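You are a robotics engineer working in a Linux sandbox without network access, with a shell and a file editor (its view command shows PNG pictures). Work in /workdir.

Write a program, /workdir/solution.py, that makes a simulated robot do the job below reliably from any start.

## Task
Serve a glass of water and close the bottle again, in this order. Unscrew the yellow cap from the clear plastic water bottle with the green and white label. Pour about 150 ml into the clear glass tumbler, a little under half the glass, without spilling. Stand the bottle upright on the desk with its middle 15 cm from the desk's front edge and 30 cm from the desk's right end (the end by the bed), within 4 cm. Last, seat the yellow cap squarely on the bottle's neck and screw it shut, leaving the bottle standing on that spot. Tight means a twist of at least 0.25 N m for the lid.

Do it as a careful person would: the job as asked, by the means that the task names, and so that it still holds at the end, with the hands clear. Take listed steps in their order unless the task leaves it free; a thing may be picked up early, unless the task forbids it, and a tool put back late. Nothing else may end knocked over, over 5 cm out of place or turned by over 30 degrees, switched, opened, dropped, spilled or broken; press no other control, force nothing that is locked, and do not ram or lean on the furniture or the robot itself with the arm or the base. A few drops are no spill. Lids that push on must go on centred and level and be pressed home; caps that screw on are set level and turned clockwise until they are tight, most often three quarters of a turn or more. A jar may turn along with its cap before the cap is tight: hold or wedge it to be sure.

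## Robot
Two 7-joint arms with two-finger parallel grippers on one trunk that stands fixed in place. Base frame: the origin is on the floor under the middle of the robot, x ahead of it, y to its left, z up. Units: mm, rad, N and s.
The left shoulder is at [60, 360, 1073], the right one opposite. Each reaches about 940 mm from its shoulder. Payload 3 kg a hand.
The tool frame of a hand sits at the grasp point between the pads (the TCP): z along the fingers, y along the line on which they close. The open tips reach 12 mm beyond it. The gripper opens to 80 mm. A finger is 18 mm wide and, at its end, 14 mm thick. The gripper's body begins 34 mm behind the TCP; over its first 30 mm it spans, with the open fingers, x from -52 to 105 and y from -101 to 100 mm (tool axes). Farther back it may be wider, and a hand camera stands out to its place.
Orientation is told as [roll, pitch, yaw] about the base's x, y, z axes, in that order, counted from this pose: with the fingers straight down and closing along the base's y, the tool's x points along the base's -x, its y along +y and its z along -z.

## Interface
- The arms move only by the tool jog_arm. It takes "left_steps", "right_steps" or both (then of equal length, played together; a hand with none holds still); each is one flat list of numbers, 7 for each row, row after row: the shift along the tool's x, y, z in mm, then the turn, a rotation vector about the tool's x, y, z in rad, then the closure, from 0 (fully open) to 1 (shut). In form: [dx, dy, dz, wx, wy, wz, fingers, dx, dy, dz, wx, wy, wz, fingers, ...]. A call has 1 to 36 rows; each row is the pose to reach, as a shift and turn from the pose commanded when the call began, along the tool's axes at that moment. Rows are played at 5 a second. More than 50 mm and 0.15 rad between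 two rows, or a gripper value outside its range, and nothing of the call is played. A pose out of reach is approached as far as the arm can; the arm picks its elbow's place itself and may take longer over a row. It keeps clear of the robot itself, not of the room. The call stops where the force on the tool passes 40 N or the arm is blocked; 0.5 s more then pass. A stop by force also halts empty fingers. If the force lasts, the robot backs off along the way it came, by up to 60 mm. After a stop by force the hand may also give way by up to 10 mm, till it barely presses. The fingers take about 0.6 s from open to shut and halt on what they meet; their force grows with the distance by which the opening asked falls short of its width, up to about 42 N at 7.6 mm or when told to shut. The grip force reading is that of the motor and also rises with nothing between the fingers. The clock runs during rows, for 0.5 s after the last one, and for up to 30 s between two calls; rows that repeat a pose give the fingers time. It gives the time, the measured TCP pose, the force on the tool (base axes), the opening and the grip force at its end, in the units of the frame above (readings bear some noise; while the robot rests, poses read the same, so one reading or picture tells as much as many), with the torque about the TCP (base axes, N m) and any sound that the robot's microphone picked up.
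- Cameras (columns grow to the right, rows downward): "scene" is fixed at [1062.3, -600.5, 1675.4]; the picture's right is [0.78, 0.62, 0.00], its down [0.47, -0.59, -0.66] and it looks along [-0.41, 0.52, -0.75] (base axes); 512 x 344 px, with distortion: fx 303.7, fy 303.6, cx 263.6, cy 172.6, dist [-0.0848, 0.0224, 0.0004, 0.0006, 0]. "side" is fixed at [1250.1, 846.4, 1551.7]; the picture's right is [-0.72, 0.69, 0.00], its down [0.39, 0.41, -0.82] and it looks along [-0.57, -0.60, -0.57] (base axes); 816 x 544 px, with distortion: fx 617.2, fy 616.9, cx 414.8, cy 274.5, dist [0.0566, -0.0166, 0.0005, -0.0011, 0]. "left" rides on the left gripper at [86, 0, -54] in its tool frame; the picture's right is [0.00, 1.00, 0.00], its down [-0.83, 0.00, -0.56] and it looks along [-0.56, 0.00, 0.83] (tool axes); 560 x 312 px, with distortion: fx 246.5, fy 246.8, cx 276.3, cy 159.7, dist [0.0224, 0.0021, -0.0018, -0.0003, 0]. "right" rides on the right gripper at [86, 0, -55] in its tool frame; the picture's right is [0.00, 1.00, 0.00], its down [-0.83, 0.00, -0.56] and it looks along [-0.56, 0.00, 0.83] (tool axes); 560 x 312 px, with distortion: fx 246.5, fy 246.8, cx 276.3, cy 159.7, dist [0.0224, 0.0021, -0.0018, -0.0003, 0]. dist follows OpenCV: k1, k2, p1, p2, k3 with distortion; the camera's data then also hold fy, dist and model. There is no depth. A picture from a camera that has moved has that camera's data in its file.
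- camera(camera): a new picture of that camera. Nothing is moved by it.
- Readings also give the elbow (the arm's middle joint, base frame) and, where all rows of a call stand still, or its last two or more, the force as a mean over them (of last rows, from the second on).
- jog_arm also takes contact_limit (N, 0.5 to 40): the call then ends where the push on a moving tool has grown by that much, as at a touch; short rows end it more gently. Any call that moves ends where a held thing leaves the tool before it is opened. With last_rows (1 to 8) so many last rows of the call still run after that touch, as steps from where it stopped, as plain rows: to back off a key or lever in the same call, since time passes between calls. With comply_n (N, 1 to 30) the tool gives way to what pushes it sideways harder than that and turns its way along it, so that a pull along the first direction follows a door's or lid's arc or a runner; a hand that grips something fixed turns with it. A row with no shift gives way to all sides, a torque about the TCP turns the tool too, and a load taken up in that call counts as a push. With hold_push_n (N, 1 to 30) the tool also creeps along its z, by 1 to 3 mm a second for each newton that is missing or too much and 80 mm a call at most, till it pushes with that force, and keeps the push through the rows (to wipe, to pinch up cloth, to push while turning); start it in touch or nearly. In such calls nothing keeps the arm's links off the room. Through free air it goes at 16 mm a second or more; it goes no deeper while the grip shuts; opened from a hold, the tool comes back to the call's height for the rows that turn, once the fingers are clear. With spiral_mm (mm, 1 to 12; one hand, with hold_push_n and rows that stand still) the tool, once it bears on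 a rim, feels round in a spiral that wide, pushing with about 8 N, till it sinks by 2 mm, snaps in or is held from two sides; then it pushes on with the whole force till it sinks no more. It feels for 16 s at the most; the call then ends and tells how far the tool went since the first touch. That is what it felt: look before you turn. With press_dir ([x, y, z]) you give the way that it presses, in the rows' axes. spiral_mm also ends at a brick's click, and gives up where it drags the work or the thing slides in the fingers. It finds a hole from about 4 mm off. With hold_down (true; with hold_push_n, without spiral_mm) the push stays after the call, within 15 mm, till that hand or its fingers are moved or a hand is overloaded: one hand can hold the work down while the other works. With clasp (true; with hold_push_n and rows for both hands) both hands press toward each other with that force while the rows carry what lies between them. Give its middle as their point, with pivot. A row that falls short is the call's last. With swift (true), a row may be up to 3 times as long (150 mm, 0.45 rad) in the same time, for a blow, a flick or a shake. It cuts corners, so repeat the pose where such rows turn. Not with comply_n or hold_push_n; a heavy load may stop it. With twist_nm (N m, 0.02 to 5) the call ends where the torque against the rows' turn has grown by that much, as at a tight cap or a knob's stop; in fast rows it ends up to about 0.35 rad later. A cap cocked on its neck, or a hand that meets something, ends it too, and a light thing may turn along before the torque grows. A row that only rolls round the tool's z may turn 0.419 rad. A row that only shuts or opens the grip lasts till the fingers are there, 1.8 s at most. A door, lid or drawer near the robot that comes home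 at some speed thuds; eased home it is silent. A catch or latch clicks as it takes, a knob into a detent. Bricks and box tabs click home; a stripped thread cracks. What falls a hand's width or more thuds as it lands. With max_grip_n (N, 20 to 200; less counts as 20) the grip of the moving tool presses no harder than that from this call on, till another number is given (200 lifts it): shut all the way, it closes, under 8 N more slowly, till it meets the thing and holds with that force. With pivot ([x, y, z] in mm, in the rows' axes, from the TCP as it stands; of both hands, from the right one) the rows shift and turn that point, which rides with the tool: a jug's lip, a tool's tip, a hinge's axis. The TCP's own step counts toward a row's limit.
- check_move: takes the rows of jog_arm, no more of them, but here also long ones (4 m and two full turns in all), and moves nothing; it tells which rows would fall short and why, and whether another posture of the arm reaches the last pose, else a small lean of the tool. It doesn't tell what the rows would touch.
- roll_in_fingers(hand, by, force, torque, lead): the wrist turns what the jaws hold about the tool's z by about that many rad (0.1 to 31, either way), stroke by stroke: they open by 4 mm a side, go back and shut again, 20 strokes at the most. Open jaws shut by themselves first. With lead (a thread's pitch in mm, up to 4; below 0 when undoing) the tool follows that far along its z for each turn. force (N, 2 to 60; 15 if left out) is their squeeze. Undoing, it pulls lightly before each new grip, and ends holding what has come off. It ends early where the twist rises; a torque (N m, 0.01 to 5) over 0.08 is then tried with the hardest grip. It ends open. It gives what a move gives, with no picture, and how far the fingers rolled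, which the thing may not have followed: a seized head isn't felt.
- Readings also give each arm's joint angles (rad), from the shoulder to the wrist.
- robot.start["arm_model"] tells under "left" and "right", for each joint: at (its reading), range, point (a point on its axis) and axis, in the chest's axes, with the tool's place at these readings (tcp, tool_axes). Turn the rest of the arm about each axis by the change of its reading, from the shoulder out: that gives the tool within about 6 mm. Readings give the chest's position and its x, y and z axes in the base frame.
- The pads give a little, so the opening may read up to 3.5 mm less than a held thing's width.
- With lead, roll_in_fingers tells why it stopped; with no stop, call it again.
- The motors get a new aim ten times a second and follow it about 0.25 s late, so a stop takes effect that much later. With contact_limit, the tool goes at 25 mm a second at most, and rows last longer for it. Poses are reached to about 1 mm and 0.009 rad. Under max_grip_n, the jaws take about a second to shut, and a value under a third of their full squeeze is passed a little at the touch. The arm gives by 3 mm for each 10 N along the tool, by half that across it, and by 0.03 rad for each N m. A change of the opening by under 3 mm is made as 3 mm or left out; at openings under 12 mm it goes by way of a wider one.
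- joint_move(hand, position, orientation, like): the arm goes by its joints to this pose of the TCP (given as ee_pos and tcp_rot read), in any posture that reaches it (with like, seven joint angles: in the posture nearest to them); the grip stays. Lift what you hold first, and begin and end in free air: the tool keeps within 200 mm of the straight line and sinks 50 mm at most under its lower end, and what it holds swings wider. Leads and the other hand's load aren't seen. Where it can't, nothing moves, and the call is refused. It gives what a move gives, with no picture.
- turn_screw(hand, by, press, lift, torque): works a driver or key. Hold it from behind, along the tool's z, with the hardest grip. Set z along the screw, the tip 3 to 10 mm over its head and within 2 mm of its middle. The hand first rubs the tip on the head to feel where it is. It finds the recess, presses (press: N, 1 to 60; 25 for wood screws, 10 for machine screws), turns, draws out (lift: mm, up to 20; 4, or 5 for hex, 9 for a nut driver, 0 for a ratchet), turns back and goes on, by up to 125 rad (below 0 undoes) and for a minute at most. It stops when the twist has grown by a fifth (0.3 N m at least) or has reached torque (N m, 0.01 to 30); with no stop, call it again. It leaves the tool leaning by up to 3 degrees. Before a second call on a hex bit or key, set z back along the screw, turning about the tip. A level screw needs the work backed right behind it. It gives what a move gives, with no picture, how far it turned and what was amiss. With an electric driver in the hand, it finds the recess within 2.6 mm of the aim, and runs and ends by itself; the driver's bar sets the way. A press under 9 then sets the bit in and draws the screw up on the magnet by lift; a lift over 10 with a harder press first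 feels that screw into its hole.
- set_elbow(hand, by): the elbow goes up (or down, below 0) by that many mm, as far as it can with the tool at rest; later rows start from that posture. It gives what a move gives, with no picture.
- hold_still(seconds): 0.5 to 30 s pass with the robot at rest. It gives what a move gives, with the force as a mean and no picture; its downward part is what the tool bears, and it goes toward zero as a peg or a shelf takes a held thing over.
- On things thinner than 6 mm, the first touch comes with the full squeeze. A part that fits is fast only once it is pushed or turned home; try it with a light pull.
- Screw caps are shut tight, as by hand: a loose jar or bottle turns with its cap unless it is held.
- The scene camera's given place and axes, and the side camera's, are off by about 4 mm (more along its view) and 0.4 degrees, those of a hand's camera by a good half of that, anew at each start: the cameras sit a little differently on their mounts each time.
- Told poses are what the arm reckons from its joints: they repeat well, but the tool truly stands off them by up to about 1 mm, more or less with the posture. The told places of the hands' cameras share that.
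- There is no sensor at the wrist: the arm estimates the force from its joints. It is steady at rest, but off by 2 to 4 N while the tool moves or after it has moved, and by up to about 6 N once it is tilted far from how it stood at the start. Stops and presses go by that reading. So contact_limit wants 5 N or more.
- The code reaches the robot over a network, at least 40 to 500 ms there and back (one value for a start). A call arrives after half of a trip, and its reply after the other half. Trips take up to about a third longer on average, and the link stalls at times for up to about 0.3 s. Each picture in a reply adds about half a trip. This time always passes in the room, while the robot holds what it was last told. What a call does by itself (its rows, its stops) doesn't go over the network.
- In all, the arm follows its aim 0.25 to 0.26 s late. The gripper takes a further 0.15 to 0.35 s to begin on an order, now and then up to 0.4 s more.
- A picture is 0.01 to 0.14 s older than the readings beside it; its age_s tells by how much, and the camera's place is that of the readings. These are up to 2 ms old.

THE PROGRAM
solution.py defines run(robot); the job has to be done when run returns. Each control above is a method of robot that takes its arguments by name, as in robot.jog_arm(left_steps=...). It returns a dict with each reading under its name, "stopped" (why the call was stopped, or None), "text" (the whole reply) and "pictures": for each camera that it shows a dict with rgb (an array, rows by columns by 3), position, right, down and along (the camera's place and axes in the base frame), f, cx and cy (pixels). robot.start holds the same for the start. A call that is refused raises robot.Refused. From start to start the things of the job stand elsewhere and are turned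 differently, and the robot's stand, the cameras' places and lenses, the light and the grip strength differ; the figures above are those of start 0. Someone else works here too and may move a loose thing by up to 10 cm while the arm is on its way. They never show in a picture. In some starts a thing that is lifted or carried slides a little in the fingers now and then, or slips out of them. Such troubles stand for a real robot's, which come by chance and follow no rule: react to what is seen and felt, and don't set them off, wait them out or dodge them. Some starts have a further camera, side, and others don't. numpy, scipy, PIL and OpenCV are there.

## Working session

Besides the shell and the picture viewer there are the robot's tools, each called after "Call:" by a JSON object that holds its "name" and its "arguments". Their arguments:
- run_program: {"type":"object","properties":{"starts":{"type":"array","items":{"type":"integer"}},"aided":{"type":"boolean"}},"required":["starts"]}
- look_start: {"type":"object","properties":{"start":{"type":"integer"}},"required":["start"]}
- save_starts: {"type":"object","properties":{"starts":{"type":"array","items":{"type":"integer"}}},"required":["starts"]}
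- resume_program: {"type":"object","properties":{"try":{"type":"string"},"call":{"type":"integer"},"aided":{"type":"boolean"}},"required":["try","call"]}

Start 0 reads:
t: 0.0
left_ee_pos: [461.9, 228.3, 1145.2]
left_tcp_rot: [0.0, 0.0, 0.0]
left_contact_force: [0.0, 0.0, 0.0]
left_wrist_torque: [0.0, 0.0, 0.0]
left_grip_width: 80.0
left_finger_force: 0.0
left_joint angles: [0.141, -0.433, 0.152, 2.318, 0.066, 1.251, 0.258]
left_elbow: [1.0, 356.0, 1394.0]
right_ee_pos: [538.8, -238.8, 1193.0]
right_tcp_rot: [0.0, -0.002, -0.002]
right_contact_force: [0.0, 0.0, 0.0]
right_wrist_torque: [0.0, 0.0, 0.0]
right_grip_width: 80.0
right_finger_force: 0.1
right_joint angles: [0.101, -0.216, 0.133, 1.997, 0.03, 1.36, 0.225]
right_elbow: [71.2, -348.0, 1398.9]
chest position: [-0.0, -0.2, 1073.0]
chest axes: [[1.0, -0.0002, 0.0], [0.0002, 1.0, 0.0], [0.0, 0.0, 1.0]]
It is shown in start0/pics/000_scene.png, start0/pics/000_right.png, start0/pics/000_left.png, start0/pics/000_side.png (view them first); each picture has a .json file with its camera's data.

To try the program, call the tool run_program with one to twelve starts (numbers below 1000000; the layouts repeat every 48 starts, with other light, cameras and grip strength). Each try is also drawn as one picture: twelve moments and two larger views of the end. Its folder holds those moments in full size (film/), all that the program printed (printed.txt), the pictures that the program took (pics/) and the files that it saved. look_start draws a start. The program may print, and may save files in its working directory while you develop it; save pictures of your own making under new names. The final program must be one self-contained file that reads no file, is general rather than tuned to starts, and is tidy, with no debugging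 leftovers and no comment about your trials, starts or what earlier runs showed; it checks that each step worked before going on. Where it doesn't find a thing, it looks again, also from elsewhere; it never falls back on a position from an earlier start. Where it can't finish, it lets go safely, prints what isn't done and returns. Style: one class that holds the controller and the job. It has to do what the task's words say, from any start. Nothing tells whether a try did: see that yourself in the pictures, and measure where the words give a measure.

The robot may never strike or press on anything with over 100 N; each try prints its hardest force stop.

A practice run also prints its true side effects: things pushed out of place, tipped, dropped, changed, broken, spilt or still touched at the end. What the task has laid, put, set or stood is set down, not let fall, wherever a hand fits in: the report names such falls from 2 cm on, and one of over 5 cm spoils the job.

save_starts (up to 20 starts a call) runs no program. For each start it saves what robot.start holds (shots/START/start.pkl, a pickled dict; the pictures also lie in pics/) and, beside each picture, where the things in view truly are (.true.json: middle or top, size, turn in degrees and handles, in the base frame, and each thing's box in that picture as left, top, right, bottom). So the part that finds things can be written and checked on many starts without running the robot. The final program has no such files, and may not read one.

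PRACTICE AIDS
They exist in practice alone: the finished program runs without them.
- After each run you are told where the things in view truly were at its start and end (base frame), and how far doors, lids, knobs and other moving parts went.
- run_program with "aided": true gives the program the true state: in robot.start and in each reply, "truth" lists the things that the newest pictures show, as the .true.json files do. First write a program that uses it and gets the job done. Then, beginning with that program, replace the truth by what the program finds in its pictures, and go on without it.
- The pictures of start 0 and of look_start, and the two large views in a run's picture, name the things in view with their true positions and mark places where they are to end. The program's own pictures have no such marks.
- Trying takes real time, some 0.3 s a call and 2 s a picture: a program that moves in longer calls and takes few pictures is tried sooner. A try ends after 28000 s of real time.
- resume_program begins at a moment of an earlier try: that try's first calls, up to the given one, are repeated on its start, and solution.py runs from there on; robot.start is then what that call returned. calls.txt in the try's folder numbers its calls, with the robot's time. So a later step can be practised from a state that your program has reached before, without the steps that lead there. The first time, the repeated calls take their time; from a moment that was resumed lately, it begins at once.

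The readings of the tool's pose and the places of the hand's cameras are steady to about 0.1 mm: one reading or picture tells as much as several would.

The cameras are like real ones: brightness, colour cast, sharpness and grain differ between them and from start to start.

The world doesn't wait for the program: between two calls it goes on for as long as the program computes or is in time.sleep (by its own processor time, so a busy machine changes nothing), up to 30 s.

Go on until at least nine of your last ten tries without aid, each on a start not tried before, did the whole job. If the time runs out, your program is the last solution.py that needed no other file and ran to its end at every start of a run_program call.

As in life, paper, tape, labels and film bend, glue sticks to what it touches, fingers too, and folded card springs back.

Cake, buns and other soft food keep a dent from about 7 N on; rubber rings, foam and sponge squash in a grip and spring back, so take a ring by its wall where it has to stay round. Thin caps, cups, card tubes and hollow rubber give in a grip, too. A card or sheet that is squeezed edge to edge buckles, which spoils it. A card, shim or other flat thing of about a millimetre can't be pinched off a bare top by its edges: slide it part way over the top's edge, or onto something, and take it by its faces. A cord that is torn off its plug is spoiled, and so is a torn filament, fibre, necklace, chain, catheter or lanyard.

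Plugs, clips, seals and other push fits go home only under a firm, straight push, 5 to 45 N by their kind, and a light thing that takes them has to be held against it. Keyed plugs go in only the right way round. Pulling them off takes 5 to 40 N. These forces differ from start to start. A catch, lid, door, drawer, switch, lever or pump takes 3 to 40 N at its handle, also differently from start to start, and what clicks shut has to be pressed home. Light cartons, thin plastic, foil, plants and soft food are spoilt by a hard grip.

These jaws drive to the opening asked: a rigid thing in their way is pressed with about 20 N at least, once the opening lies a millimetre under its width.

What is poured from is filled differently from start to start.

```bash
cd /workdir; ls -laR . | head -50; cat start0/pics/*.json; nproc; free -g; python3 -c "import sys, numpy, scipy, cv2, PIL; print(sys.version, numpy.__version__, scipy.__version__, cv2.__version__, PIL.__version__)"; pip list 2>/dev/null
```

```text
.:
total 16
drwxr-xr-x  4 agent agent 4096 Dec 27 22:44 .
drwxr-xr-x 22 root  root  4096 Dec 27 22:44 ..
drwxr-xr-x  2 agent agent 4096 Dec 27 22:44 pics
drwxr-xr-x  3 agent agent 4096 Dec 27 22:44 start0

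./pics:
total 8
drwxr-xr-x 2 agent agent 4096 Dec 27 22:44 .
drwxr-xr-x 4 agent agent 4096 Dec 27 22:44 ..

./start0:
total 12
drwxr-xr-x 3 agent agent 4096 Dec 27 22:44 .
drwxr-xr-x 4 agent agent 4096 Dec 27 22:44 ..
drwxr-xr-x 2 agent agent 4096 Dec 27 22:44 pics

./start0/pics:
total 1428
drwxr-xr-x 2 agent agent   4096 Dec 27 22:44 .
drwxr-xr-x 3 agent agent   4096 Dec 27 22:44 ..
-rw-r--r-- 1 agent agent    274 Jan  1  1970 000_left.json
-rw-r--r-- 1 agent agent 261360 Jan  1  1970 000_left.png
-rw-r--r-- 1 agent agent    275 Jan  1  1970 000_right.json
-rw-r--r-- 1 agent agent 265110 Jan  1  1970 000_right.png
-rw-r--r-- 1 agent agent    274 Jan  1  1970 000_scene.json
-rw-r--r-- 1 agent agent 298747 Jan  1  1970 000_scene.png
-rw-r--r-- 1 agent agent    276 Jan  1  1970 000_side.json
-rw-r--r-- 1 agent agent 607735 Jan  1  1970 000_side.png
{"position": [376.4, 227.8, 1199.8], "right": [0.0013, 1.0, -0.0006], "down": [0.8272, -0.0008, 0.5619], "along": [0.5619, -0.0012, -0.8272], "f": 246.5, "cx": 276.3, "cy": 159.7, "fy": 246.8, "dist": [0.0224, 0.0021, -0.0018, -0.0003, 0], "model": "radial", "age_s": 0.119}{"position": [453.3, -238.6, 1247.7], "right": [0.0021, 1.0, -0.0009], "down": [0.8268, -0.0012, 0.5625], "along": [0.5625, -0.0019, -0.8268], "f": 246.5, "cx": 276.3, "cy": 159.7, "fy": 246.8, "dist": [0.0224, 0.0021, -0.0018, -0.0003, 0], "model": "radial", "age_s": 0.115}{"position": [1062.3, -600.5, 1675.4], "right": [0.7838, 0.621, 0.0], "down": [0.4677, -0.5903, -0.6579], "along": [-0.4086, 0.5157, -0.7531], "f": 303.7, "cx": 263.6, "cy": 172.6, "fy": 303.6, "dist": [-0.0848, 0.0224, 0.0004, 0.0006, 0], "model": "radial", "age_s": 0.101}{"position": [1250.1, 846.4, 1551.7], "right": [-0.7246, 0.6892, 0.0], "down": [0.3914, 0.4115, -0.8231], "along": [-0.5673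, -0.5964, -0.5679], "f": 617.2, "cx": 414.8, "cy": 274.5, "fy": 616.9, "dist": [0.0566, -0.0166, 0.0005, -0.0011, 0], "model": "radial", "age_s": 0.098}2
               total        used        free      shared  buff/cache   available
Mem:               3           0           3           0           0           3
Swap:              0           0           0
3.13.15 (main, Aug  5 2026, 12:25:43) [GCC 15.3.0] 2.3.5 1.16.1 4.12.0 12.3.0
```

View /workdir/start0/pics/000_scene.png

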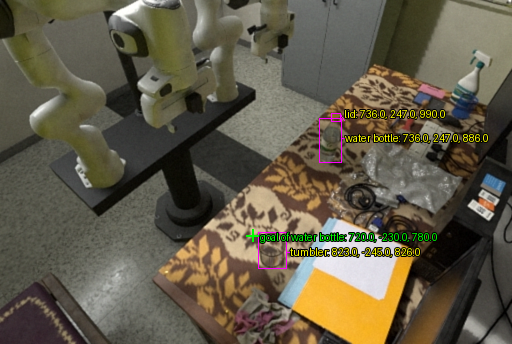

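View /workdir/start0/pics/000_side.png

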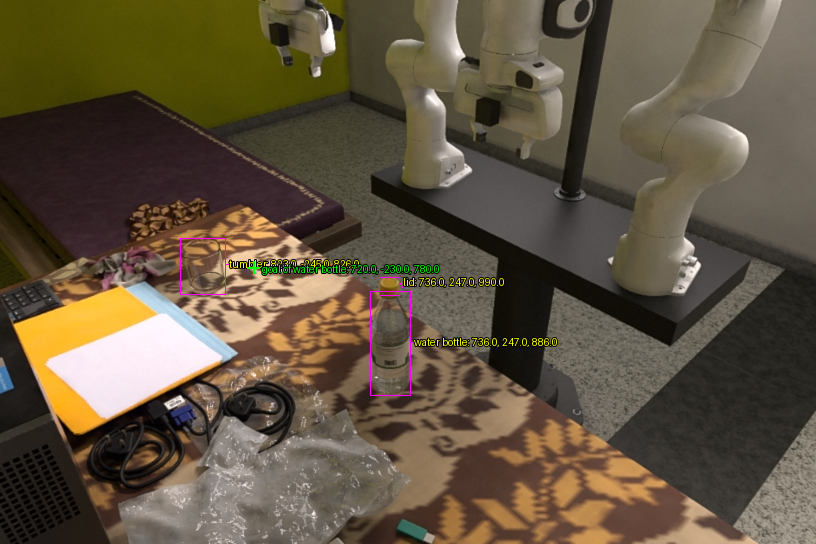

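View /workdir/start0/pics/000_left.png

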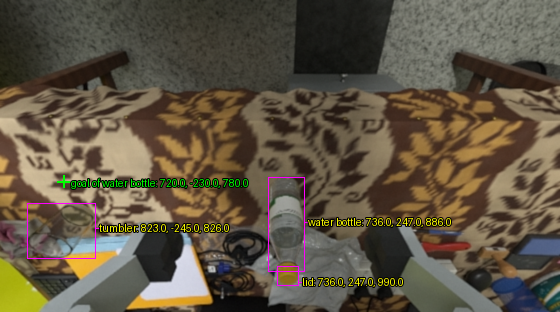

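View /workdir/start0/pics/000_right.png

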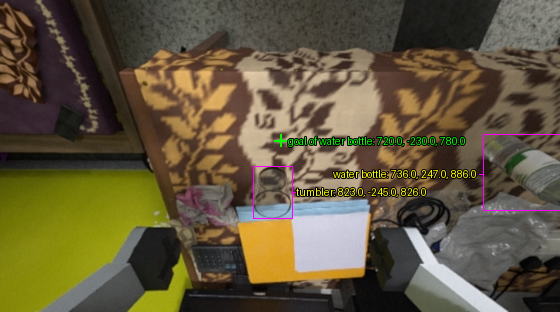

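Call:
{"name": "save_starts", "arguments": {"starts": [0,1,2,3,4,5,6,7,8,9,10,11,12,13,14,15,16,17,18,19]}}

```text
shots/0: start.pkl, pics/000_scene.true.json, pics/000_right.true.json, pics/000_left.true.json, pics/000_side.true.json
shots/1: start.pkl, pics/000_scene.true.json, pics/000_right.true.json, pics/000_left.true.json, pics/000_side.true.json
shots/2: start.pkl, pics/000_scene.true.json, pics/000_right.true.json, pics/000_left.true.json, pics/000_side.true.json
shots/3: start.pkl, pics/000_scene.true.json, pics/000_right.true.json, pics/000_left.true.json, pics/000_side.true.json
shots/4: start.pkl, pics/000_scene.true.json, pics/000_right.true.json, pics/000_left.true.json, pics/000_side.true.json
shots/5: start.pkl, pics/000_scene.true.json, pics/000_right.true.json, pics/000_left.true.json, pics/000_side.true.json
shots/6: start.pkl, pics/000_scene.true.json, pics/000_right.true.json, pics/000_left.true.json, pics/000_side.true.json
shots/7: start.pkl, pics/000_scene.true.json, pics/000_right.true.json, pics/000_left.true.json, pics/000_side.true.json
shots/8: start.pkl, pics/000_scene.true.json, pics/000_right.true.json, pics/000_left.true.json, pics/000_side.true.json
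shots/9: start.pkl, pics/000_scene.true.json, pics/000_right.true.json, pics/000_left.true.json, pics/000_side.true.json
shots/10: start.pkl, pics/000_scene.true.json, pics/000_right.true.json, pics/000_left.true.json, pics/000_side.true.json
shots/11: start.pkl, pics/000_scene.true.json, pics/000_right.true.json, pics/000_left.true.json, pics/000_side.true.json
shots/12: start.pkl, pics/000_scene.true.json, pics/000_right.true.json, pics/000_left.true.json, pics/000_side.true.json
shots/13: start.pkl, pics/000_scene.true.json, pics/000_right.true.json, pics/000_left.true.json, pics/000_side.true.json
shots/14: start.pkl, pics/000_scene.true.json, pics/000_right.true.json, pics/000_left.true.json, pics/000_side.true.json
shots/15: start.pkl, pics/000_scene.true.json, pics/000_right.true.json, pics/000_left.true.json, pics/000_side.true.json
shots/16: start.pkl, pics/000_scene.true.json, pics/000_right.true.json, pics/000_left.true.json, pics/000_side.true.json
shots/17: start.pkl, pics/000_scene.true.json, pics/000_right.true.json, pics/000_left.true.json, pics/000_side.true.json
shots/18: start.pkl, pics/000_scene.true.json, pics/000_right.true.json, pics/000_left.true.json, pics/000_side.true.json
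shots/19: start.pkl, pics/000_scene.true.json, pics/000_right.true.json, pics/000_left.true.json, pics/000_side.true.json
```

```bash
cd /workdir; ls -R shots/0; for f in shots/0/pics/*.true.json; do echo $f; cat $f; echo; done; python3 -c "
import pickle, numpy as np
s=pickle.load(open('shots/0/start.pkl','rb'))
for k,v in s.items():
    if k=='pictures':
        for c,p in v.items(): print(c,{a:(b.shape if a=='rgb' else b) for a,b in p.items()})
    else: print(k, v)
"
```

```text
shots/0:
pics
start.pkl

shots/0/pics:
000_left.json
000_left.png
000_left.true.json
000_right.json
000_right.png
000_right.true.json
000_scene.json
000_scene.png
000_scene.true.json
000_side.json
000_side.png
000_side.true.json
shots/0/pics/000_left.true.json
{"time_s": 0.0, "things": [{"name": "water bottle", "centre": [736.0, 247.0, 886.0], "size": [64.0, 64.0, 213.0], "yaw": 18.0, "tilt": 0, "foot_top_z": [780.0, 993.0], "box": [268, 177, 304, 271]}, {"name": "tumbler", "centre": [823.0, -245.0, 826.0], "size": [80.0, 78.0, 92.0], "yaw": 112.0, "tilt": 0, "foot_top_z": [780.0, 872.0], "box": [27, 203, 95, 258]}, {"name": "front desk strip", "top": [705.0, 135.0, 780.0], "size": [1100.0, 240.0], "yaw": -90.0}, {"name": "lid", "centre": [736.0, 247.0, 990.0], "size": [32.0, 32.0, 13.0], "yaw": 18.0, "tilt": 0, "foot_top_z": [983.0, 996.0], "box": [277, 266, 298, 285]}]}
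shots/0/pics/000_right.true.json
{"time_s": 0.0, "things": [{"name": "water bottle", "centre": [736.0, 247.0, 886.0], "size": [64.0, 64.0, 213.0], "yaw": 18.0, "tilt": 0, "foot_top_z": [780.0, 993.0], "box": [483, 134, 569, 210]}, {"name": "tumbler", "centre": [823.0, -245.0, 826.0], "size": [80.0, 78.0, 92.0], "yaw": 112.0, "tilt": 0, "foot_top_z": [780.0, 872.0], "box": [253, 166, 292, 218]}, {"name": "front desk strip", "top": [705.0, 135.0, 780.0], "size": [1100.0, 240.0], "yaw": -90.0}, {"name": "lid", "centre": [736.0, 247.0, 990.0], "size": [32.0, 32.0, 13.0], "yaw": 18.0, "tilt": 0, "foot_top_z": [983.0, 996.0]}]}
shots/0/pics/000_scene.true.json
{"time_s": 0.0, "things": [{"name": "water bottle", "centre": [736.0, 247.0, 886.0], "size": [64.0, 64.0, 213.0], "yaw": 18.0, "tilt": 0, "foot_top_z": [780.0, 993.0], "box": [319, 118, 341, 162]}, {"name": "tumbler", "centre": [823.0, -245.0, 826.0], "size": [80.0, 78.0, 92.0], "yaw": 112.0, "tilt": 0, "foot_top_z": [780.0, 872.0], "box": [258, 232, 286, 268]}, {"name": "front desk strip", "top": [705.0, 135.0, 780.0], "size": [1100.0, 240.0], "yaw": -90.0}, {"name": "lid", "centre": [736.0, 247.0, 990.0], "size": [32.0, 32.0, 13.0], "yaw": 18.0, "tilt": 0, "foot_top_z": [983.0, 996.0], "box": [331, 113, 340, 121]}]}
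shots/0/pics/000_side.true.json
{"time_s": 0.0, "things": [{"name": "water bottle", "centre": [736.0, 247.0, 886.0], "size": [64.0, 64.0, 213.0], "yaw": 18.0, "tilt": 0, "foot_top_z": [780.0, 993.0], "box": [370, 291, 410, 395]}, {"name": "tumbler", "centre": [823.0, -245.0, 826.0], "size": [80.0, 78.0, 92.0], "yaw": 112.0, "tilt": 0, "foot_top_z": [780.0, 872.0], "box": [180, 238, 225, 294]}, {"name": "front desk strip", "top": [705.0, 135.0, 780.0], "size": [1100.0, 240.0], "yaw": -90.0}, {"name": "lid", "centre": [736.0, 247.0, 990.0], "size": [32.0, 32.0, 13.0], "yaw": 18.0, "tilt": 0, "foot_top_z": [983.0, 996.0], "box": [379, 277, 399, 295]}]}
stopped None
text t: 0.0
left_ee_pos: [461.9, 228.3, 1145.2]
left_tcp_rot: [0.0, 0.0, 0.0]
left_contact_force: [0.0, 0.0, 0.0]
left_wrist_torque: [0.0, 0.0, 0.0]
left_grip_width: 80.0
left_finger_force: 0.0
left_joint angles: [0.141, -0.433, 0.152, 2.318, 0.066, 1.251, 0.258]
left_elbow: [1.0, 356.0, 1394.0]
right_ee_pos: [538.8, -238.8, 1193.0]
right_tcp_rot: [0.0, -0.002, -0.002]
right_contact_force: [0.0, 0.0, 0.0]
right_wrist_torque: [0.0, 0.0, 0.0]
right_grip_width: 80.0
right_finger_force: 0.1
right_joint angles: [0.101, -0.216, 0.133, 1.997, 0.03, 1.36, 0.225]
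right_elbow: [71.2, -348.0, 1398.9]
chest position: [-0.0, -0.2, 1073.0]
chest axes: [[1.0, -0.0002, 0.0], [0.0002, 1.0, 0.0], [0.0, 0.0, 1.0]]
t 0.0
left_ee_pos [461.9, 228.3, 1145.2]
left_tcp_rot [0.0, 0.0, 0.0]
left_contact_force [0.0, 0.0, 0.0]
left_wrist_torque [0.0, 0.0, 0.0]
left_grip_width 80.0
left_finger_force 0.0
left_joint angles [0.141, -0.433, 0.152, 2.318, 0.066, 1.251, 0.258]
left_elbow [1.0, 356.0, 1394.0]
right_ee_pos [538.8, -238.8, 1193.0]
right_tcp_rot [0.0, -0.002, -0.002]
right_contact_force [0.0, 0.0, 0.0]
right_wrist_torque [0.0, 0.0, 0.0]
right_grip_width 80.0
right_finger_force 0.1
right_joint angles [0.101, -0.216, 0.133, 1.997, 0.03, 1.36, 0.225]
right_elbow [71.2, -348.0, 1398.9]
chest position [-0.0, -0.2, 1073.0]
chest axes [[1.0, -0.0002, 0.0], [0.0002, 1.0, 0.0], [0.0, 0.0, 1.0]]
scene {'position': array([1062.3, -600.5, 1675.4]), 'right': array([0.7838, 0.621 , 0.    ]), 'down': array([ 0.4677, -0.5903, -0.6579]), 'along': array([-0.4086,  0.5157, -0.7531]), 'f': 303.7, 'cx': 263.6, 'cy': 172.6, 'fy': 303.6, 'dist': array([-0.0848,  0.0224,  0.0004,  0.0006,  0.    ]), 'model': 'radial', 'age_s': 0.101, 'rgb': (344, 512, 3)}
right {'position': array([ 453.3, -238.6, 1247.7]), 'right': array([ 2.1e-03,  1.0e+00, -9.0e-04]), 'down': array([ 0.8268, -0.0012,  0.5625]), 'along': array([ 0.5625, -0.0019, -0.8268]), 'f': 246.5, 'cx': 276.3, 'cy': 159.7, 'fy': 246.8, 'dist': array([ 0.0224,  0.0021, -0.0018, -0.0003,  0.    ]), 'model': 'radial', 'age_s': 0.115, 'rgb': (312, 560, 3)}
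left {'position': array([ 376.4,  227.8, 1199.8]), 'right': array([ 1.3e-03,  1.0e+00, -6.0e-04]), 'down': array([ 8.272e-01, -8.000e-04,  5.619e-01]), 'along': array([ 0.5619, -0.0012, -0.8272]), 'f': 246.5, 'cx': 276.3, 'cy': 159.7, 'fy': 246.8, 'dist': array([ 0.0224,  0.0021, -0.0018, -0.0003,  0.    ]), 'model': 'radial', 'age_s': 0.119, 'rgb': (312, 560, 3)}
side {'position': array([1250.1,  846.4, 1551.7]), 'right': array([-0.7246,  0.6892,  0.    ]), 'down': array([ 0.3914,  0.4115, -0.8231]), 'along': array([-0.5673, -0.5964, -0.5679]), 'f': 617.2, 'cx': 414.8, 'cy': 274.5, 'fy': 616.9, 'dist': array([ 0.0566, -0.0166,  0.0005, -0.0011,  0.    ]), 'model': 'radial', 'age_s': 0.098, 'rgb': (544, 816, 3)}
arm_model {'left': {'at': [0.14102, -0.43232, 0.15149, 2.31797, 0.0665, 1.2521, 0.25761], 'range': [[-2.86234, 2.86234], [-1.72788, 1.72788], [-2.86234, 2.86234], [0.10472, 3.03687], [-2.86234, 2.86234], [-0.57596, 3.12414], [-3.64774, 2.07694]], 'point': [[60.0, 360.0, 0.0], [60.0, 360.0, 0.0], [-71.1, 378.6, 286.9], [0.5, 355.9, 321.1], [376.6, 251.0, 279.0], [376.6, 251.0, 279.0], [461.7, 228.5, 172.1]], 'axis': [[0.0, 0.0, -1.0], [0.1406, 0.9901, 0.0], [0.4149, -0.0589, -0.908], [0.2747, 0.9595, 0.0633], [-0.9183, 0.2423, 0.3131], [0.2551, 0.9669, 0.0001], [-0.0003, -0.0001, 1.0]], 'slides': [False, False, False, False, False, False, False], 'tcp': [461.8, 228.5, 72.1], 'tool_axes': [[-1.0, 0.0003, -0.0003], [0.0003, 1.0, 0.0001], [0.0003, 0.0001, -1.0]]}, 'right': {'at': [0.10105, -0.21712, 0.13282, 1.99631, 0.0288, 1.35979, 0.22567], 'range': [[-2.86234, 2.86234], [-1.72788, 1.72788], [-2.86234, 2.86234], [0.10472, 3.03687], [-2.86234, 2.86234], [-0.57596, 3.12414], [-3.64774, 2.07694]], 'point': [[60.0, -360.0, 0.0], [60.0, -360.0, 0.0], [-7.7, -366.9, 308.6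], [70.6, -347.9, 326.2], [453.0, -258.1, 326.8], [453.0, -258.1, 326.8], [538.9, -238.5, 219.9]], 'axis': [[0.0, 0.0, 1.0], [-0.1008, 0.9949, 0.0], [-0.2144, -0.0217, 0.9765], [-0.2285, 0.9731, -0.0285], [0.9535, 0.2178, -0.2085], [-0.2228, 0.9749, -0.0003], [0.0011, -0.0001, -1.0]], 'slides': [False, False, False, False, False, False, False], 'tcp': [539.0, -238.6, 119.9], 'tool_axes': [[-1.0, 0.001, -0.0011], [0.001, 1.0, -0.0001], [0.0011, -0.0001, -1.0]]}}
```

Call:
{"name": "save_starts", "arguments": {"starts": [20,21,22,23,24,25,26,27,28,29,30,31,32,33,34,35]}}

```text
shots/20: start.pkl, pics/000_scene.true.json, pics/000_right.true.json, pics/000_left.true.json, pics/000_side.true.json
shots/21: start.pkl, pics/000_scene.true.json, pics/000_right.true.json, pics/000_left.true.json, pics/000_side.true.json
shots/22: start.pkl, pics/000_scene.true.json, pics/000_right.true.json, pics/000_left.true.json, pics/000_side.true.json
shots/23: start.pkl, pics/000_scene.true.json, pics/000_right.true.json, pics/000_left.true.json, pics/000_side.true.json
shots/24: start.pkl, pics/000_scene.true.json, pics/000_right.true.json, pics/000_left.true.json, pics/000_side.true.json
shots/25: start.pkl, pics/000_scene.true.json, pics/000_right.true.json, pics/000_left.true.json, pics/000_side.true.json
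shots/26: start.pkl, pics/000_scene.true.json, pics/000_right.true.json, pics/000_left.true.json, pics/000_side.true.json
shots/27: start.pkl, pics/000_scene.true.json, pics/000_right.true.json, pics/000_left.true.json, pics/000_side.true.json
shots/28: start.pkl, pics/000_scene.true.json, pics/000_right.true.json, pics/000_left.true.json, pics/000_side.true.json
shots/29: start.pkl, pics/000_scene.true.json, pics/000_right.true.json, pics/000_left.true.json, pics/000_side.true.json
shots/30: start.pkl, pics/000_scene.true.json, pics/000_right.true.json, pics/000_left.true.json, pics/000_side.true.json
shots/31: start.pkl, pics/000_scene.true.json, pics/000_right.true.json, pics/000_left.true.json, pics/000_side.true.json
shots/32: start.pkl, pics/000_scene.true.json, pics/000_right.true.json, pics/000_left.true.json, pics/000_side.true.json
shots/33: start.pkl, pics/000_scene.true.json, pics/000_right.true.json, pics/000_left.true.json, pics/000_side.true.json
shots/34: start.pkl, pics/000_scene.true.json, pics/000_right.true.json, pics/000_left.true.json, pics/000_side.true.json
shots/35: start.pkl, pics/000_scene.true.json, pics/000_right.true.json, pics/000_left.true.json, pics/000_side.true.json
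```

```bash
cd /workdir; cat > tab.py <<'E'
import pickle, json, glob, numpy as np
for i in range(48):
    try: s=pickle.load(open(f'shots/{i}/start.pkl','rb'))
    except: continue
    th={}
    for f in glob.glob(f'shots/{i}/pics/*.true.json'):
        for t in json.load(open(f))['things']: th[t['name']]=t
    b,t,d,l=th['water bottle'],th['tumbler'],th['front desk strip'],th['lid']
    print(i,'B',b['centre'],b['size'],'T',t['centre'],t['size'],'D',d['top'],d['yaw'],'L',l['foot_top_z'],l['size'][0],s['chest position'],list(s['pictures']) if len(s['pictures'])<4 else '', set(th)-{'water bottle','tumbler','front desk strip','lid'} or '')
for i in range(48):
    try: s=pickle.load(open(f'shots/{i}/start.pkl','rb'))
    except: continue
    print(i,s['left_ee_pos'],s['left_tcp_rot'],s['right_ee_pos'],s['right_tcp_rot'],s['pictures']['scene']['position'],s['pictures']['scene']['f'],s['pictures']['scene']['rgb'].shape,s['pictures']['left']['f'],s['pictures']['left']['rgb'].shape, s['pictures']['side']['position'] if 'side' in s['pictures'] else None)
E
python3 tab.py
```

```text
0 B [736.0, 247.0, 886.0] [64.0, 64.0, 213.0] T [823.0, -245.0, 826.0] [80.0, 78.0, 92.0] D [705.0, 135.0, 780.0] -90.0 L [983.0, 996.0] 32.0 [-0.0, -0.2, 1073.0]  
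1 B [833.0, 457.0, 886.0] [64.0, 64.0, 213.0] T [650.0, -120.0, 826.0] [80.0, 78.0, 92.0] D [755.0, 185.0, 780.0] -90.0 L [983.0, 996.0] 32.0 [-0.2, 0.0, 1072.9]  
2 B [656.0, 274.0, 886.0] [64.0, 64.0, 213.0] T [811.0, 20.0, 826.0] [80.0, 78.0, 92.0] D [755.0, 185.0, 780.0] -90.0 L [983.0, 996.0] 32.0 [-0.2, 0.0, 1073.0]  
3 B [664.0, 468.0, 886.0] [64.0, 64.0, 213.0] T [865.0, -62.0, 826.0] [80.0, 78.0, 92.0] D [755.0, 185.0, 780.0] -90.0 L [983.0, 996.0] 32.0 [0.0, 0.1, 1073.0]  
4 B [711.0, 265.0, 886.0] [64.0, 64.0, 213.0] T [766.0, 5.0, 826.0] [80.0, 78.0, 92.0] D [805.0, 185.0, 780.0] -90.0 L [983.0, 996.0] 32.0 [-0.1, -0.1, 1073.1]  
5 B [687.0, 218.0, 886.0] [64.0, 64.0, 213.0] T [720.0, -20.0, 826.0] [80.0, 78.0, 92.0] D [755.0, 185.0, 780.0] -90.0 L [983.0, 996.0] 32.0 [-0.2, -0.0, 1073.0]  
6 B [713.0, 237.0, 886.0] [64.0, 64.0, 213.0] T [705.0, 7.0, 826.0] [80.0, 78.0, 92.0] D [755.0, 185.0, 780.0] -90.0 L [983.0, 996.0] 32.0 [0.0, 0.0, 1073.0]  
7 B [730.0, 542.0, 886.0] [64.0, 64.0, 213.0] T [665.0, 246.0, 826.0] [80.0, 78.0, 92.0] D [705.0, 235.0, 780.0] -90.0 L [983.0, 996.0] 32.0 [-0.1, -0.0, 1072.9]  
8 B [715.0, 103.0, 886.0] [64.0, 64.0, 213.0] T [861.0, -8.0, 826.0] [80.0, 78.0, 92.0] D [805.0, 135.0, 780.0] -90.0 L [983.0, 996.0] 32.0 [-0.0, -0.1, 1073.1]  
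9 B [672.0, 303.0, 886.0] [64.0, 64.0, 213.0] T [752.0, 64.0, 826.0] [80.0, 78.0, 92.0] D [755.0, 185.0, 780.0] -90.0 L [983.0, 996.0] 32.0 [0.1, 0.1, 1073.1]  
10 B [833.0, 30.0, 886.0] [64.0, 64.0, 213.0] T [727.0, -17.0, 826.0] [80.0, 78.0, 92.0] D [755.0, 135.0, 780.0] -90.0 L [983.0, 996.0] 32.0 [0.1, 0.0, 1073.0]  
11 B [705.0, 155.0, 886.0] [64.0, 64.0, 213.0] T [771.0, 20.0, 826.0] [80.0, 78.0, 92.0] D [805.0, 185.0, 780.0] -90.0 L [983.0, 996.0] 32.0 [0.0, -0.3, 1073.0]  
12 B [649.0, 271.0, 886.0] [64.0, 64.0, 213.0] T [690.0, -28.0, 826.0] [80.0, 78.0, 92.0] D [755.0, 185.0, 780.0] -90.0 L [983.0, 996.0] 32.0 [-0.0, 0.1, 1073.0]  
13 B [795.0, 164.0, 886.0] [64.0, 64.0, 213.0] T [784.0, -113.0, 826.0] [80.0, 78.0, 92.0] D [705.0, 135.0, 780.0] -90.0 L [983.0, 996.0] 32.0 [0.1, 0.0, 1073.1]  
14 B [712.0, 126.0, 886.0] [64.0, 64.0, 213.0] T [669.0, 11.0, 826.0] [80.0, 78.0, 92.0] D [755.0, 135.0, 780.0] -90.0 L [983.0, 996.0] 32.0 [0.1, -0.1, 1073.0]  
15 B [735.0, 271.0, 886.0] [64.0, 64.0, 213.0] T [890.0, 247.0, 826.0] [80.0, 78.0, 92.0] D [805.0, 235.0, 780.0] -90.0 L [983.0, 996.0] 32.0 [0.0, -0.0, 1073.1]  
16 B [832.0, 351.0, 886.0] [64.0, 64.0, 213.0] T [697.0, 78.0, 826.0] [80.0, 78.0, 92.0] D [755.0, 235.0, 780.0] -90.0 L [983.0, 996.0] 32.0 [-0.1, -0.1, 1072.9]  
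17 B [786.0, 481.0, 886.0] [64.0, 64.0, 213.0] T [869.0, -32.0, 826.0] [80.0, 78.0, 92.0] D [755.0, 135.0, 780.0] -90.0 L [983.0, 996.0] 32.0 [-0.1, 0.1, 1073.0]  
18 B [823.0, 122.0, 886.0] [64.0, 64.0, 213.0] T [768.0, -15.0, 826.0] [80.0, 78.0, 92.0] D [755.0, 185.0, 780.0] -90.0 L [983.0, 996.0] 32.0 [0.0, 0.1, 1073.0]  
19 B [646.0, 126.0, 886.0] [64.0, 64.0, 213.0] T [779.0, 30.0, 826.0] [80.0, 78.0, 92.0] D [755.0, 185.0, 780.0] -90.0 L [983.0, 996.0] 32.0 [-0.1, -0.1, 1072.9]  
20 B [860.0, 325.0, 886.0] [64.0, 64.0, 213.0] T [782.0, -86.0, 826.0] [80.0, 78.0, 92.0] D [755.0, 135.0, 780.0] -90.0 L [983.0, 996.0] 32.0 [0.1, 0.1, 1073.0]  
21 B [732.0, 210.0, 886.0] [64.0, 64.0, 213.0] T [858.0, 205.0, 826.0] [80.0, 78.0, 92.0] D [805.0, 235.0, 780.0] -90.0 L [983.0, 996.0] 32.0 [-0.1, 0.1, 1073.0]  Traceback (most recent call last):
  File "/workdir/tab.py", line 8, in <module>
    b,t,d,l=th['water bottle'],th['tumbler'],th['front desk strip'],th['lid']
                                                                    ~~^^^^^^^
KeyError: 'lid'
```

```bash
cd /workdir; sed -i "s/th\['lid'\]/th.get('lid',{'foot_top_z':None,'size':[None]})/" tab.py; python3 tab.py | tail -n +23
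```

```text
22 B [703.0, 417.0, 886.0] [64.0, 64.0, 213.0] T [754.0, 1.0, 826.0] [80.0, 78.0, 92.0] D [705.0, 235.0, 780.0] -90.0 L None None [0.0, 0.0, 1072.8]  
23 B [796.0, 326.0, 886.0] [64.0, 64.0, 213.0] T [697.0, 11.0, 826.0] [80.0, 78.0, 92.0] D [755.0, 185.0, 780.0] -90.0 L [983.0, 996.0] 32.0 [0.1, -0.1, 1073.1]  
24 B [849.0, 185.0, 886.0] [64.0, 64.0, 213.0] T [843.0, -82.0, 826.0] [80.0, 78.0, 92.0] D [805.0, 185.0, 780.0] -90.0 L [983.0, 996.0] 32.0 [0.1, 0.1, 1073.0]  
25 B [781.0, 252.0, 886.0] [64.0, 64.0, 213.0] T [830.0, -21.0, 826.0] [80.0, 78.0, 92.0] D [705.0, 185.0, 780.0] -90.0 L [983.0, 996.0] 32.0 [-0.1, 0.1, 1073.1]  
26 B [702.0, 321.0, 886.0] [64.0, 64.0, 213.0] T [737.0, -34.0, 826.0] [80.0, 78.0, 92.0] D [705.0, 185.0, 780.0] -90.0 L [983.0, 996.0] 32.0 [0.1, -0.2, 1073.0]  
27 B [778.0, 266.0, 886.0] [64.0, 64.0, 213.0] T [765.0, 109.0, 826.0] [80.0, 78.0, 92.0] D [755.0, 185.0, 780.0] -90.0 L [983.0, 996.0] 32.0 [-0.2, 0.1, 1073.3]  
28 B [815.0, 398.0, 886.0] [64.0, 64.0, 213.0] T [871.0, -114.0, 826.0] [80.0, 78.0, 92.0] D [755.0, 135.0, 780.0] -90.0 L [983.0, 996.0] 32.0 [-0.1, 0.0, 1073.2]  
29 B [699.0, 268.0, 886.0] [64.0, 64.0, 213.0] T [778.0, 132.0, 826.0] [80.0, 78.0, 92.0] D [755.0, 185.0, 780.0] -90.0 L [983.0, 996.0] 32.0 [-0.2, 0.0, 1073.0]  
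30 B [781.0, 362.0, 886.0] [64.0, 64.0, 213.0] T [687.0, 72.0, 826.0] [80.0, 78.0, 92.0] D [755.0, 235.0, 780.0] -90.0 L [983.0, 996.0] 32.0 [-0.1, -0.2, 1073.0]  
31 B [731.0, 329.0, 886.0] [64.0, 64.0, 213.0] T [671.0, -20.0, 826.0] [80.0, 78.0, 92.0] D [755.0, 185.0, 780.0] -90.0 L [983.0, 996.0] 32.0 [-0.1, -0.1, 1073.2]  
32 B [728.0, 312.0, 886.0] [64.0, 64.0, 213.0] T [715.0, 112.0, 826.0] [80.0, 78.0, 92.0] D [705.0, 235.0, 780.0] -90.0 L [983.0, 996.0] 32.0 [-0.1, -0.1, 1073.1]  
33 B [824.0, 237.0, 886.0] [64.0, 64.0, 213.0] T [914.0, -44.0, 826.0] [80.0, 78.0, 92.0] D [805.0, 185.0, 780.0] -90.0 L [983.0, 996.0] 32.0 [-0.1, -0.1, 1072.9]  
34 B [771.0, 469.0, 886.0] [64.0, 64.0, 213.0] T [751.0, -114.0, 826.0] [80.0, 78.0, 92.0] D [755.0, 135.0, 780.0] -90.0 L [983.0, 996.0] 32.0 [0.1, 0.0, 1073.0]  
35 B [675.0, 292.0, 886.0] [64.0, 64.0, 213.0] T [819.0, -22.0, 826.0] [80.0, 78.0, 92.0] D [755.0, 185.0, 780.0] -90.0 L [983.0, 996.0] 32.0 [-0.1, 0.0, 1073.1]  
0 [461.9, 228.3, 1145.2] [0.0, 0.0, 0.0] [538.8, -238.8, 1193.0] [0.0, -0.002, -0.002] [1062.3 -600.5 1675.4] 303.7 (344, 512, 3) 246.5 (312, 560, 3) [1250.1  846.4 1551.7]
1 [500.8, 398.0, 1225.3] [0.0, 0.0, 0.0] [636.1, -118.4, 1197.9] [0.0, 0.0, 0.0] [1004.   952.6 1695.2] 301.1 (344, 512, 3) 246.5 (312, 560, 3) [ 928.  -614.4 1695.1]
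2 [480.4, 288.6, 1201.9] [0.0, 0.0, 0.0] [604.5, -91.7, 1229.7] [0.0, 0.0, 0.0] [1257.2 -245.9 1801.6] 325.3 (344, 512, 3) 246.5 (312, 560, 3) [1073.8  799.3 1801.6]
3 [510.5, 467.6, 1170.4] [0.0, 0.0, -0.002] [604.1, -90.7, 1176.5] [-0.002, 0.0, -0.002] [-396.7  981.4 2264. ] 436.3 (344, 512, 3) 246.5 (312, 560, 3) [1151.  -617.1 2093.8]
4 [494.9, 349.5, 1168.8] [0.0, 0.0, -0.002] [565.1, -122.3, 1172.9] [0.0, 0.0, 0.0] [ 191.1 -605.2 1565.7] 436.3 (344, 512, 3) 246.5 (312, 560, 3) [ -387.7 -1512.3  2201.8]
5 [421.2, 297.2, 1137.7] [0.0, 0.0, 0.0] [520.7, -126.8, 1176.1] [0.0, 0.0, 0.0] [ -41.6 1331.8 2271.1] 436.3 (344, 512, 3) 246.5 (312, 560, 3) [ 240.   863.8 1757.1]
6 [526.2, 285.6, 1145.8] [0.0, 0.0, 0.0] [546.5, -99.6, 1175.8] [-0.002, 0.002, 0.0] [1218.4 -865.9 1811.4] 413.2 (344, 512, 3) 246.5 (312, 560, 3) [ 933.3 1041.  1615.9]
7 [405.5, 445.3, 1193.9] [-0.002, 0.0, 0.0] [480.8, 64.3, 1218.2] [0.0, 0.0, 0.0] [1259.9  400.1 1861.3] 402.9 (344, 512, 3) 246.5 (312, 560, 3) [ 833.8 -668.1 1567.7]
8 [546.4, 190.2, 1142.1] [0.0, 0.0, 0.0] [627.2, -283.9, 1198.2] [0.0, 0.002, 0.0] [1152.7 -639.  1625.7] 305.9 (344, 512, 3) 246.5 (312, 560, 3) [1234.9  853.7 1625.8]
9 [400.8, 333.4, 1212.6] [-0.002, 0.0, -0.002] [610.3, -145.9, 1132.7] [0.0, 0.0, 0.0] [ 941.2 1371.1 1771.9] 434.4 (344, 512, 3) 246.5 (312, 560, 3) [1110.9 -612.5 1587.3]
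10 [648.6, 186.9, 1178.0] [0.0, 0.0, -0.002] [558.8, -276.1, 1144.9] [0.0, 0.0, 0.0] [ 958.   894.3 1723.3] 302.2 (344, 512, 3) 246.5 (312, 560, 3) [1013.5 -601.7 1723.2]
11 [461.6, 252.0, 1135.0] [0.0, 0.0, 0.0] [587.2, -142.6, 1163.5] [0.0, 0.0, 0.0] [ 283.5  919.3 1706.9] 325.3 (344, 512, 3) 246.5 (312, 560, 3) [   3.3 1424.5 2185.2]
12 [553.5, 371.0, 1169.8] [0.0, 0.0, 0.0] [571.6, -113.4, 1216.9] [0.0, 0.0, 0.0] [1081.3 -374.9 1837. ] 302.5 (344, 512, 3) 246.5 (312, 560, 3) [1274.   686.3 1743.4]
13 [557.8, 265.6, 1223.8] [0.0, 0.0, 0.0] [589.2, -262.7, 1151.9] [0.0, 0.0, 0.0] [1183.6 1240.3 1723.6] 436.3 (344, 512, 3) 246.5 (312, 560, 3) [ 962.1 -737.5 1549.1]
14 [580.5, 255.4, 1216.2] [-0.002, 0.002, 0.0] [665.9, -186.2, 1163.7] [0.0, -0.002, -0.002] [ 882.9 1055.  1541.8] 317.7 (344, 512, 3) 246.5 (312, 560, 3) [ 163.3  952.1 1541.8]
15 [454.4, 311.1, 1131.1] [0.0, -0.002, 0.002] [543.9, -109.2, 1196.2] [0.0, 0.0, 0.0] [ 960.7 -361.3 1883. ] 313.0 (344, 512, 3) 246.5 (312, 560, 3) [  415.  -1060.9  1568.9]
16 [554.1, 406.1, 1143.8] [0.004, 0.0, -0.002] [607.4, -155.5, 1180.1] [0.002, 0.0, -0.003] [1014.8  811.6 1857.4] 311.6 (344, 512, 3) 246.5 (312, 560, 3) [1331.9  132.5 1857.4]
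17 [544.0, 430.5, 1153.7] [-0.002, 0.002, 0.002] [567.4, -14.3, 1167.0] [0.0, 0.0, 0.0] [ 1141.4 -1110.7  2264.3] 436.3 (344, 512, 3) 246.5 (312, 560, 3) [ 225.4  674.9 1798.8]
18 [522.2, 279.2, 1126.3] [0.0, 0.0, 0.0] [576.7, -213.9, 1131.3] [0.0, 0.002, 0.0] [1196.9  752.  1771.5] 370.3 (344, 512, 3) 246.5 (312, 560, 3) [1029.5 -494.3 1771.4]
19 [576.6, 328.2, 1216.0] [0.0, 0.0, -0.002] [616.1, -199.3, 1197.4] [0.0, 0.0, 0.0] [ 113.3  747.4 1788.1] 370.6 (344, 512, 3) 246.5 (312, 560, 3) [1057.9 1107.1 2036.9]
20 [572.4, 344.4, 1231.1] [0.0, 0.0, 0.0] [635.2, -193.9, 1136.0] [0.0, 0.0, 0.0] [ 924.  -555.9 1798. ] 275.2 (344, 512, 3) 246.5 (312, 560, 3) [1411.3   68.8 1815.6]
21 [531.0, 384.3, 1150.2] [0.0, 0.0, 0.0] [602.7, -85.8, 1211.9] [0.0, 0.0, 0.0] [1157.3 -740.2 1962.4] 397.5 (344, 512, 3) 246.5 (312, 560, 3) [  762.  -1137.9  2227.5]
22 [268.5, 724.8, 1141.1] [0.0, -0.002, 0.0] [514.9, -89.8, 1220.2] [0.0, 0.002, 0.0] [ 905.2 -615.1 1624.7] 269.9 (344, 512, 3) 246.5 (312, 560, 3) [1194.2  891.7 1624.8]
23 [480.1, 340.1, 1227.2] [0.0, 0.0, 0.0] [606.4, -172.3, 1217.1] [0.0, 0.0, 0.0] [ 934.5 -650.8 1643.7] 278.3 (344, 512, 3) 246.5 (312, 560, 3) [1022.   886.3 1753.8]
24 [630.8, 262.8, 1157.6] [-0.002, 0.0, 0.001] [634.4, -267.5, 1209.6] [0.0, 0.0, 0.0] [1299.8 -749.9 1929.5] 435.2 (344, 512, 3) 246.5 (312, 560, 3) [  140.2 -1066.2  1304.4]
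25 [490.6, 236.3, 1211.9] [0.002, 0.0, -0.003] [542.6, -107.9, 1208.3] [0.0, 0.0, 0.0] [ 961.7 1020.7 1605.2] 312.0 (344, 512, 3) 246.5 (312, 560, 3) [1189.3 -870.7 1800.3]
26 [483.2, 339.9, 1132.4] [0.0, 0.0, 0.0] [553.5, -83.1, 1212.5] [0.0, 0.0, 0.0] [ 294.6 1011.7 1602. ] 298.5 (344, 512, 3) 246.5 (312, 560, 3) [ 980.7 1014.7 1602.1]
27 [553.9, 355.8, 1188.8] [0.0, 0.0, 0.0] [473.8, -105.2, 1225.3] [0.002, -0.002, -0.004] [1319.5 -233.8 1768.2] 350.1 (344, 512, 3) 246.5 (312, 560, 3) [1150.8  919.2 1642.1]
28 [463.5, 387.6, 1154.2] [0.0, 0.002, -0.002] [600.7, -57.1, 1151.1] [0.0, -0.002, 0.0] [1277.3  725.7 1690. ] 395.9 (344, 512, 3) 246.5 (312, 560, 3) [1002.1 -606.  1723.7]
29 [493.3, 376.5, 1136.1] [0.0, 0.0, 0.0] [333.1, -44.0, 1182.0] [0.0, 0.0, 0.0] [ 421.7 1383.  1816.2] 416.8 (344, 512, 3) 246.5 (312, 560, 3) [1056.   799.2 1810.8]
30 [412.6, 382.7, 1172.6] [0.0, 0.0, 0.0] [540.9, -69.1, 1155.9] [0.0, 0.0, 0.0] [1165.5  931.4 1666.6] 346.9 (344, 512, 3) 246.5 (312, 560, 3) [1077.5 -497.  1691.6]
31 [510.4, 405.7, 1202.1] [0.0, 0.0, 0.0] [626.3, -66.0, 1150.5] [0.0, -0.002, 0.0] [ -15.8  834.4 1572.2] 417.7 (344, 512, 3) 246.5 (312, 560, 3) [   68.2 -1276.4  1959.1]
32 [443.5, 353.8, 1125.3] [-0.001, 0.0, 0.0] [476.7, -91.8, 1217.1] [0.002, -0.002, 0.0] [1107.  -349.7 1781. ] 329.9 (344, 512, 3) 246.5 (312, 560, 3) [1220.2  709.  1779.2]
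33 [514.9, 253.1, 1135.0] [0.0, 0.0, 0.0] [528.3, -155.2, 1162.5] [-0.002, 0.002, 0.002] [1017.6  969.7 1689.3] 304.5 (344, 512, 3) 246.5 (312, 560, 3) [ 458.3  775.7 1862.2]
34 [521.8, 407.9, 1228.7] [0.0, 0.0, 0.0] [628.8, -82.8, 1128.4] [-0.002, 0.0, 0.002] [1151.3 -437.1 1795. ] 280.3 (344, 512, 3) 246.5 (312, 560, 3) [ 792.6 1082.7 2069.2]
35 [532.5, 389.6, 1127.0] [0.0, 0.002, 0.002] [581.3, -69.6, 1206.5] [0.0, 0.0, 0.001] [1165.2 -565.  1606.9] 300.5 (344, 512, 3) 246.5 (312, 560, 3) [ 156.1 -576.1 1607. ]
```

```bash
cd /workdir; mkdir -p view; cat > mont.py <<'E'
import sys, cv2, numpy as np
def mont(ims, cols, out, scale=1.0, labels=None):
    h=max(i.shape[0] for i in ims); w=max(i.shape[1] for i in ims)
    rows=(len(ims)+cols-1)//cols
    M=np.zeros((rows*h,cols*w,3),np.uint8)
    for k,im in enumerate(ims):
        r,c=divmod(k,cols); M[r*h:r*h+im.shape[0],c*w:c*w+im.shape[1]]=im
        if labels: cv2.putText(M,str(labels[k]),(c*w+4,r*h+18),cv2.FONT_HERSHEY_SIMPLEX,0.6,(0,255,255),2)
    if scale!=1: M=cv2.resize(M,None,fx=scale,fy=scale,interpolation=cv2.INTER_AREA if scale<1 else cv2.INTER_CUBIC)
    cv2.imwrite(out,M)
if __name__=='__main__':
    out,cols,scale=sys.argv[1],int(sys.argv[2]),float(sys.argv[3])
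    fs=sys.argv[4:]
    mont([cv2.imread(f) for f in fs],cols,out,scale,[f.replace('shots/','').replace('/pics/','/').replace('.png','')[-22:] for f in fs])
E
python3 mont.py view/m1.png 3 1 $(for i in 1 2 3 4 5 6 7 8 9 10 11 12; do echo shots/$i/pics/000_scene.png; done)
python3 mont.py view/m2.png 3 1 $(for i in 1 2 3 4 5 6 7 8 9 10 11 12; do echo shots/$i/pics/000_right.png; done)
```

```text
(no output)
```

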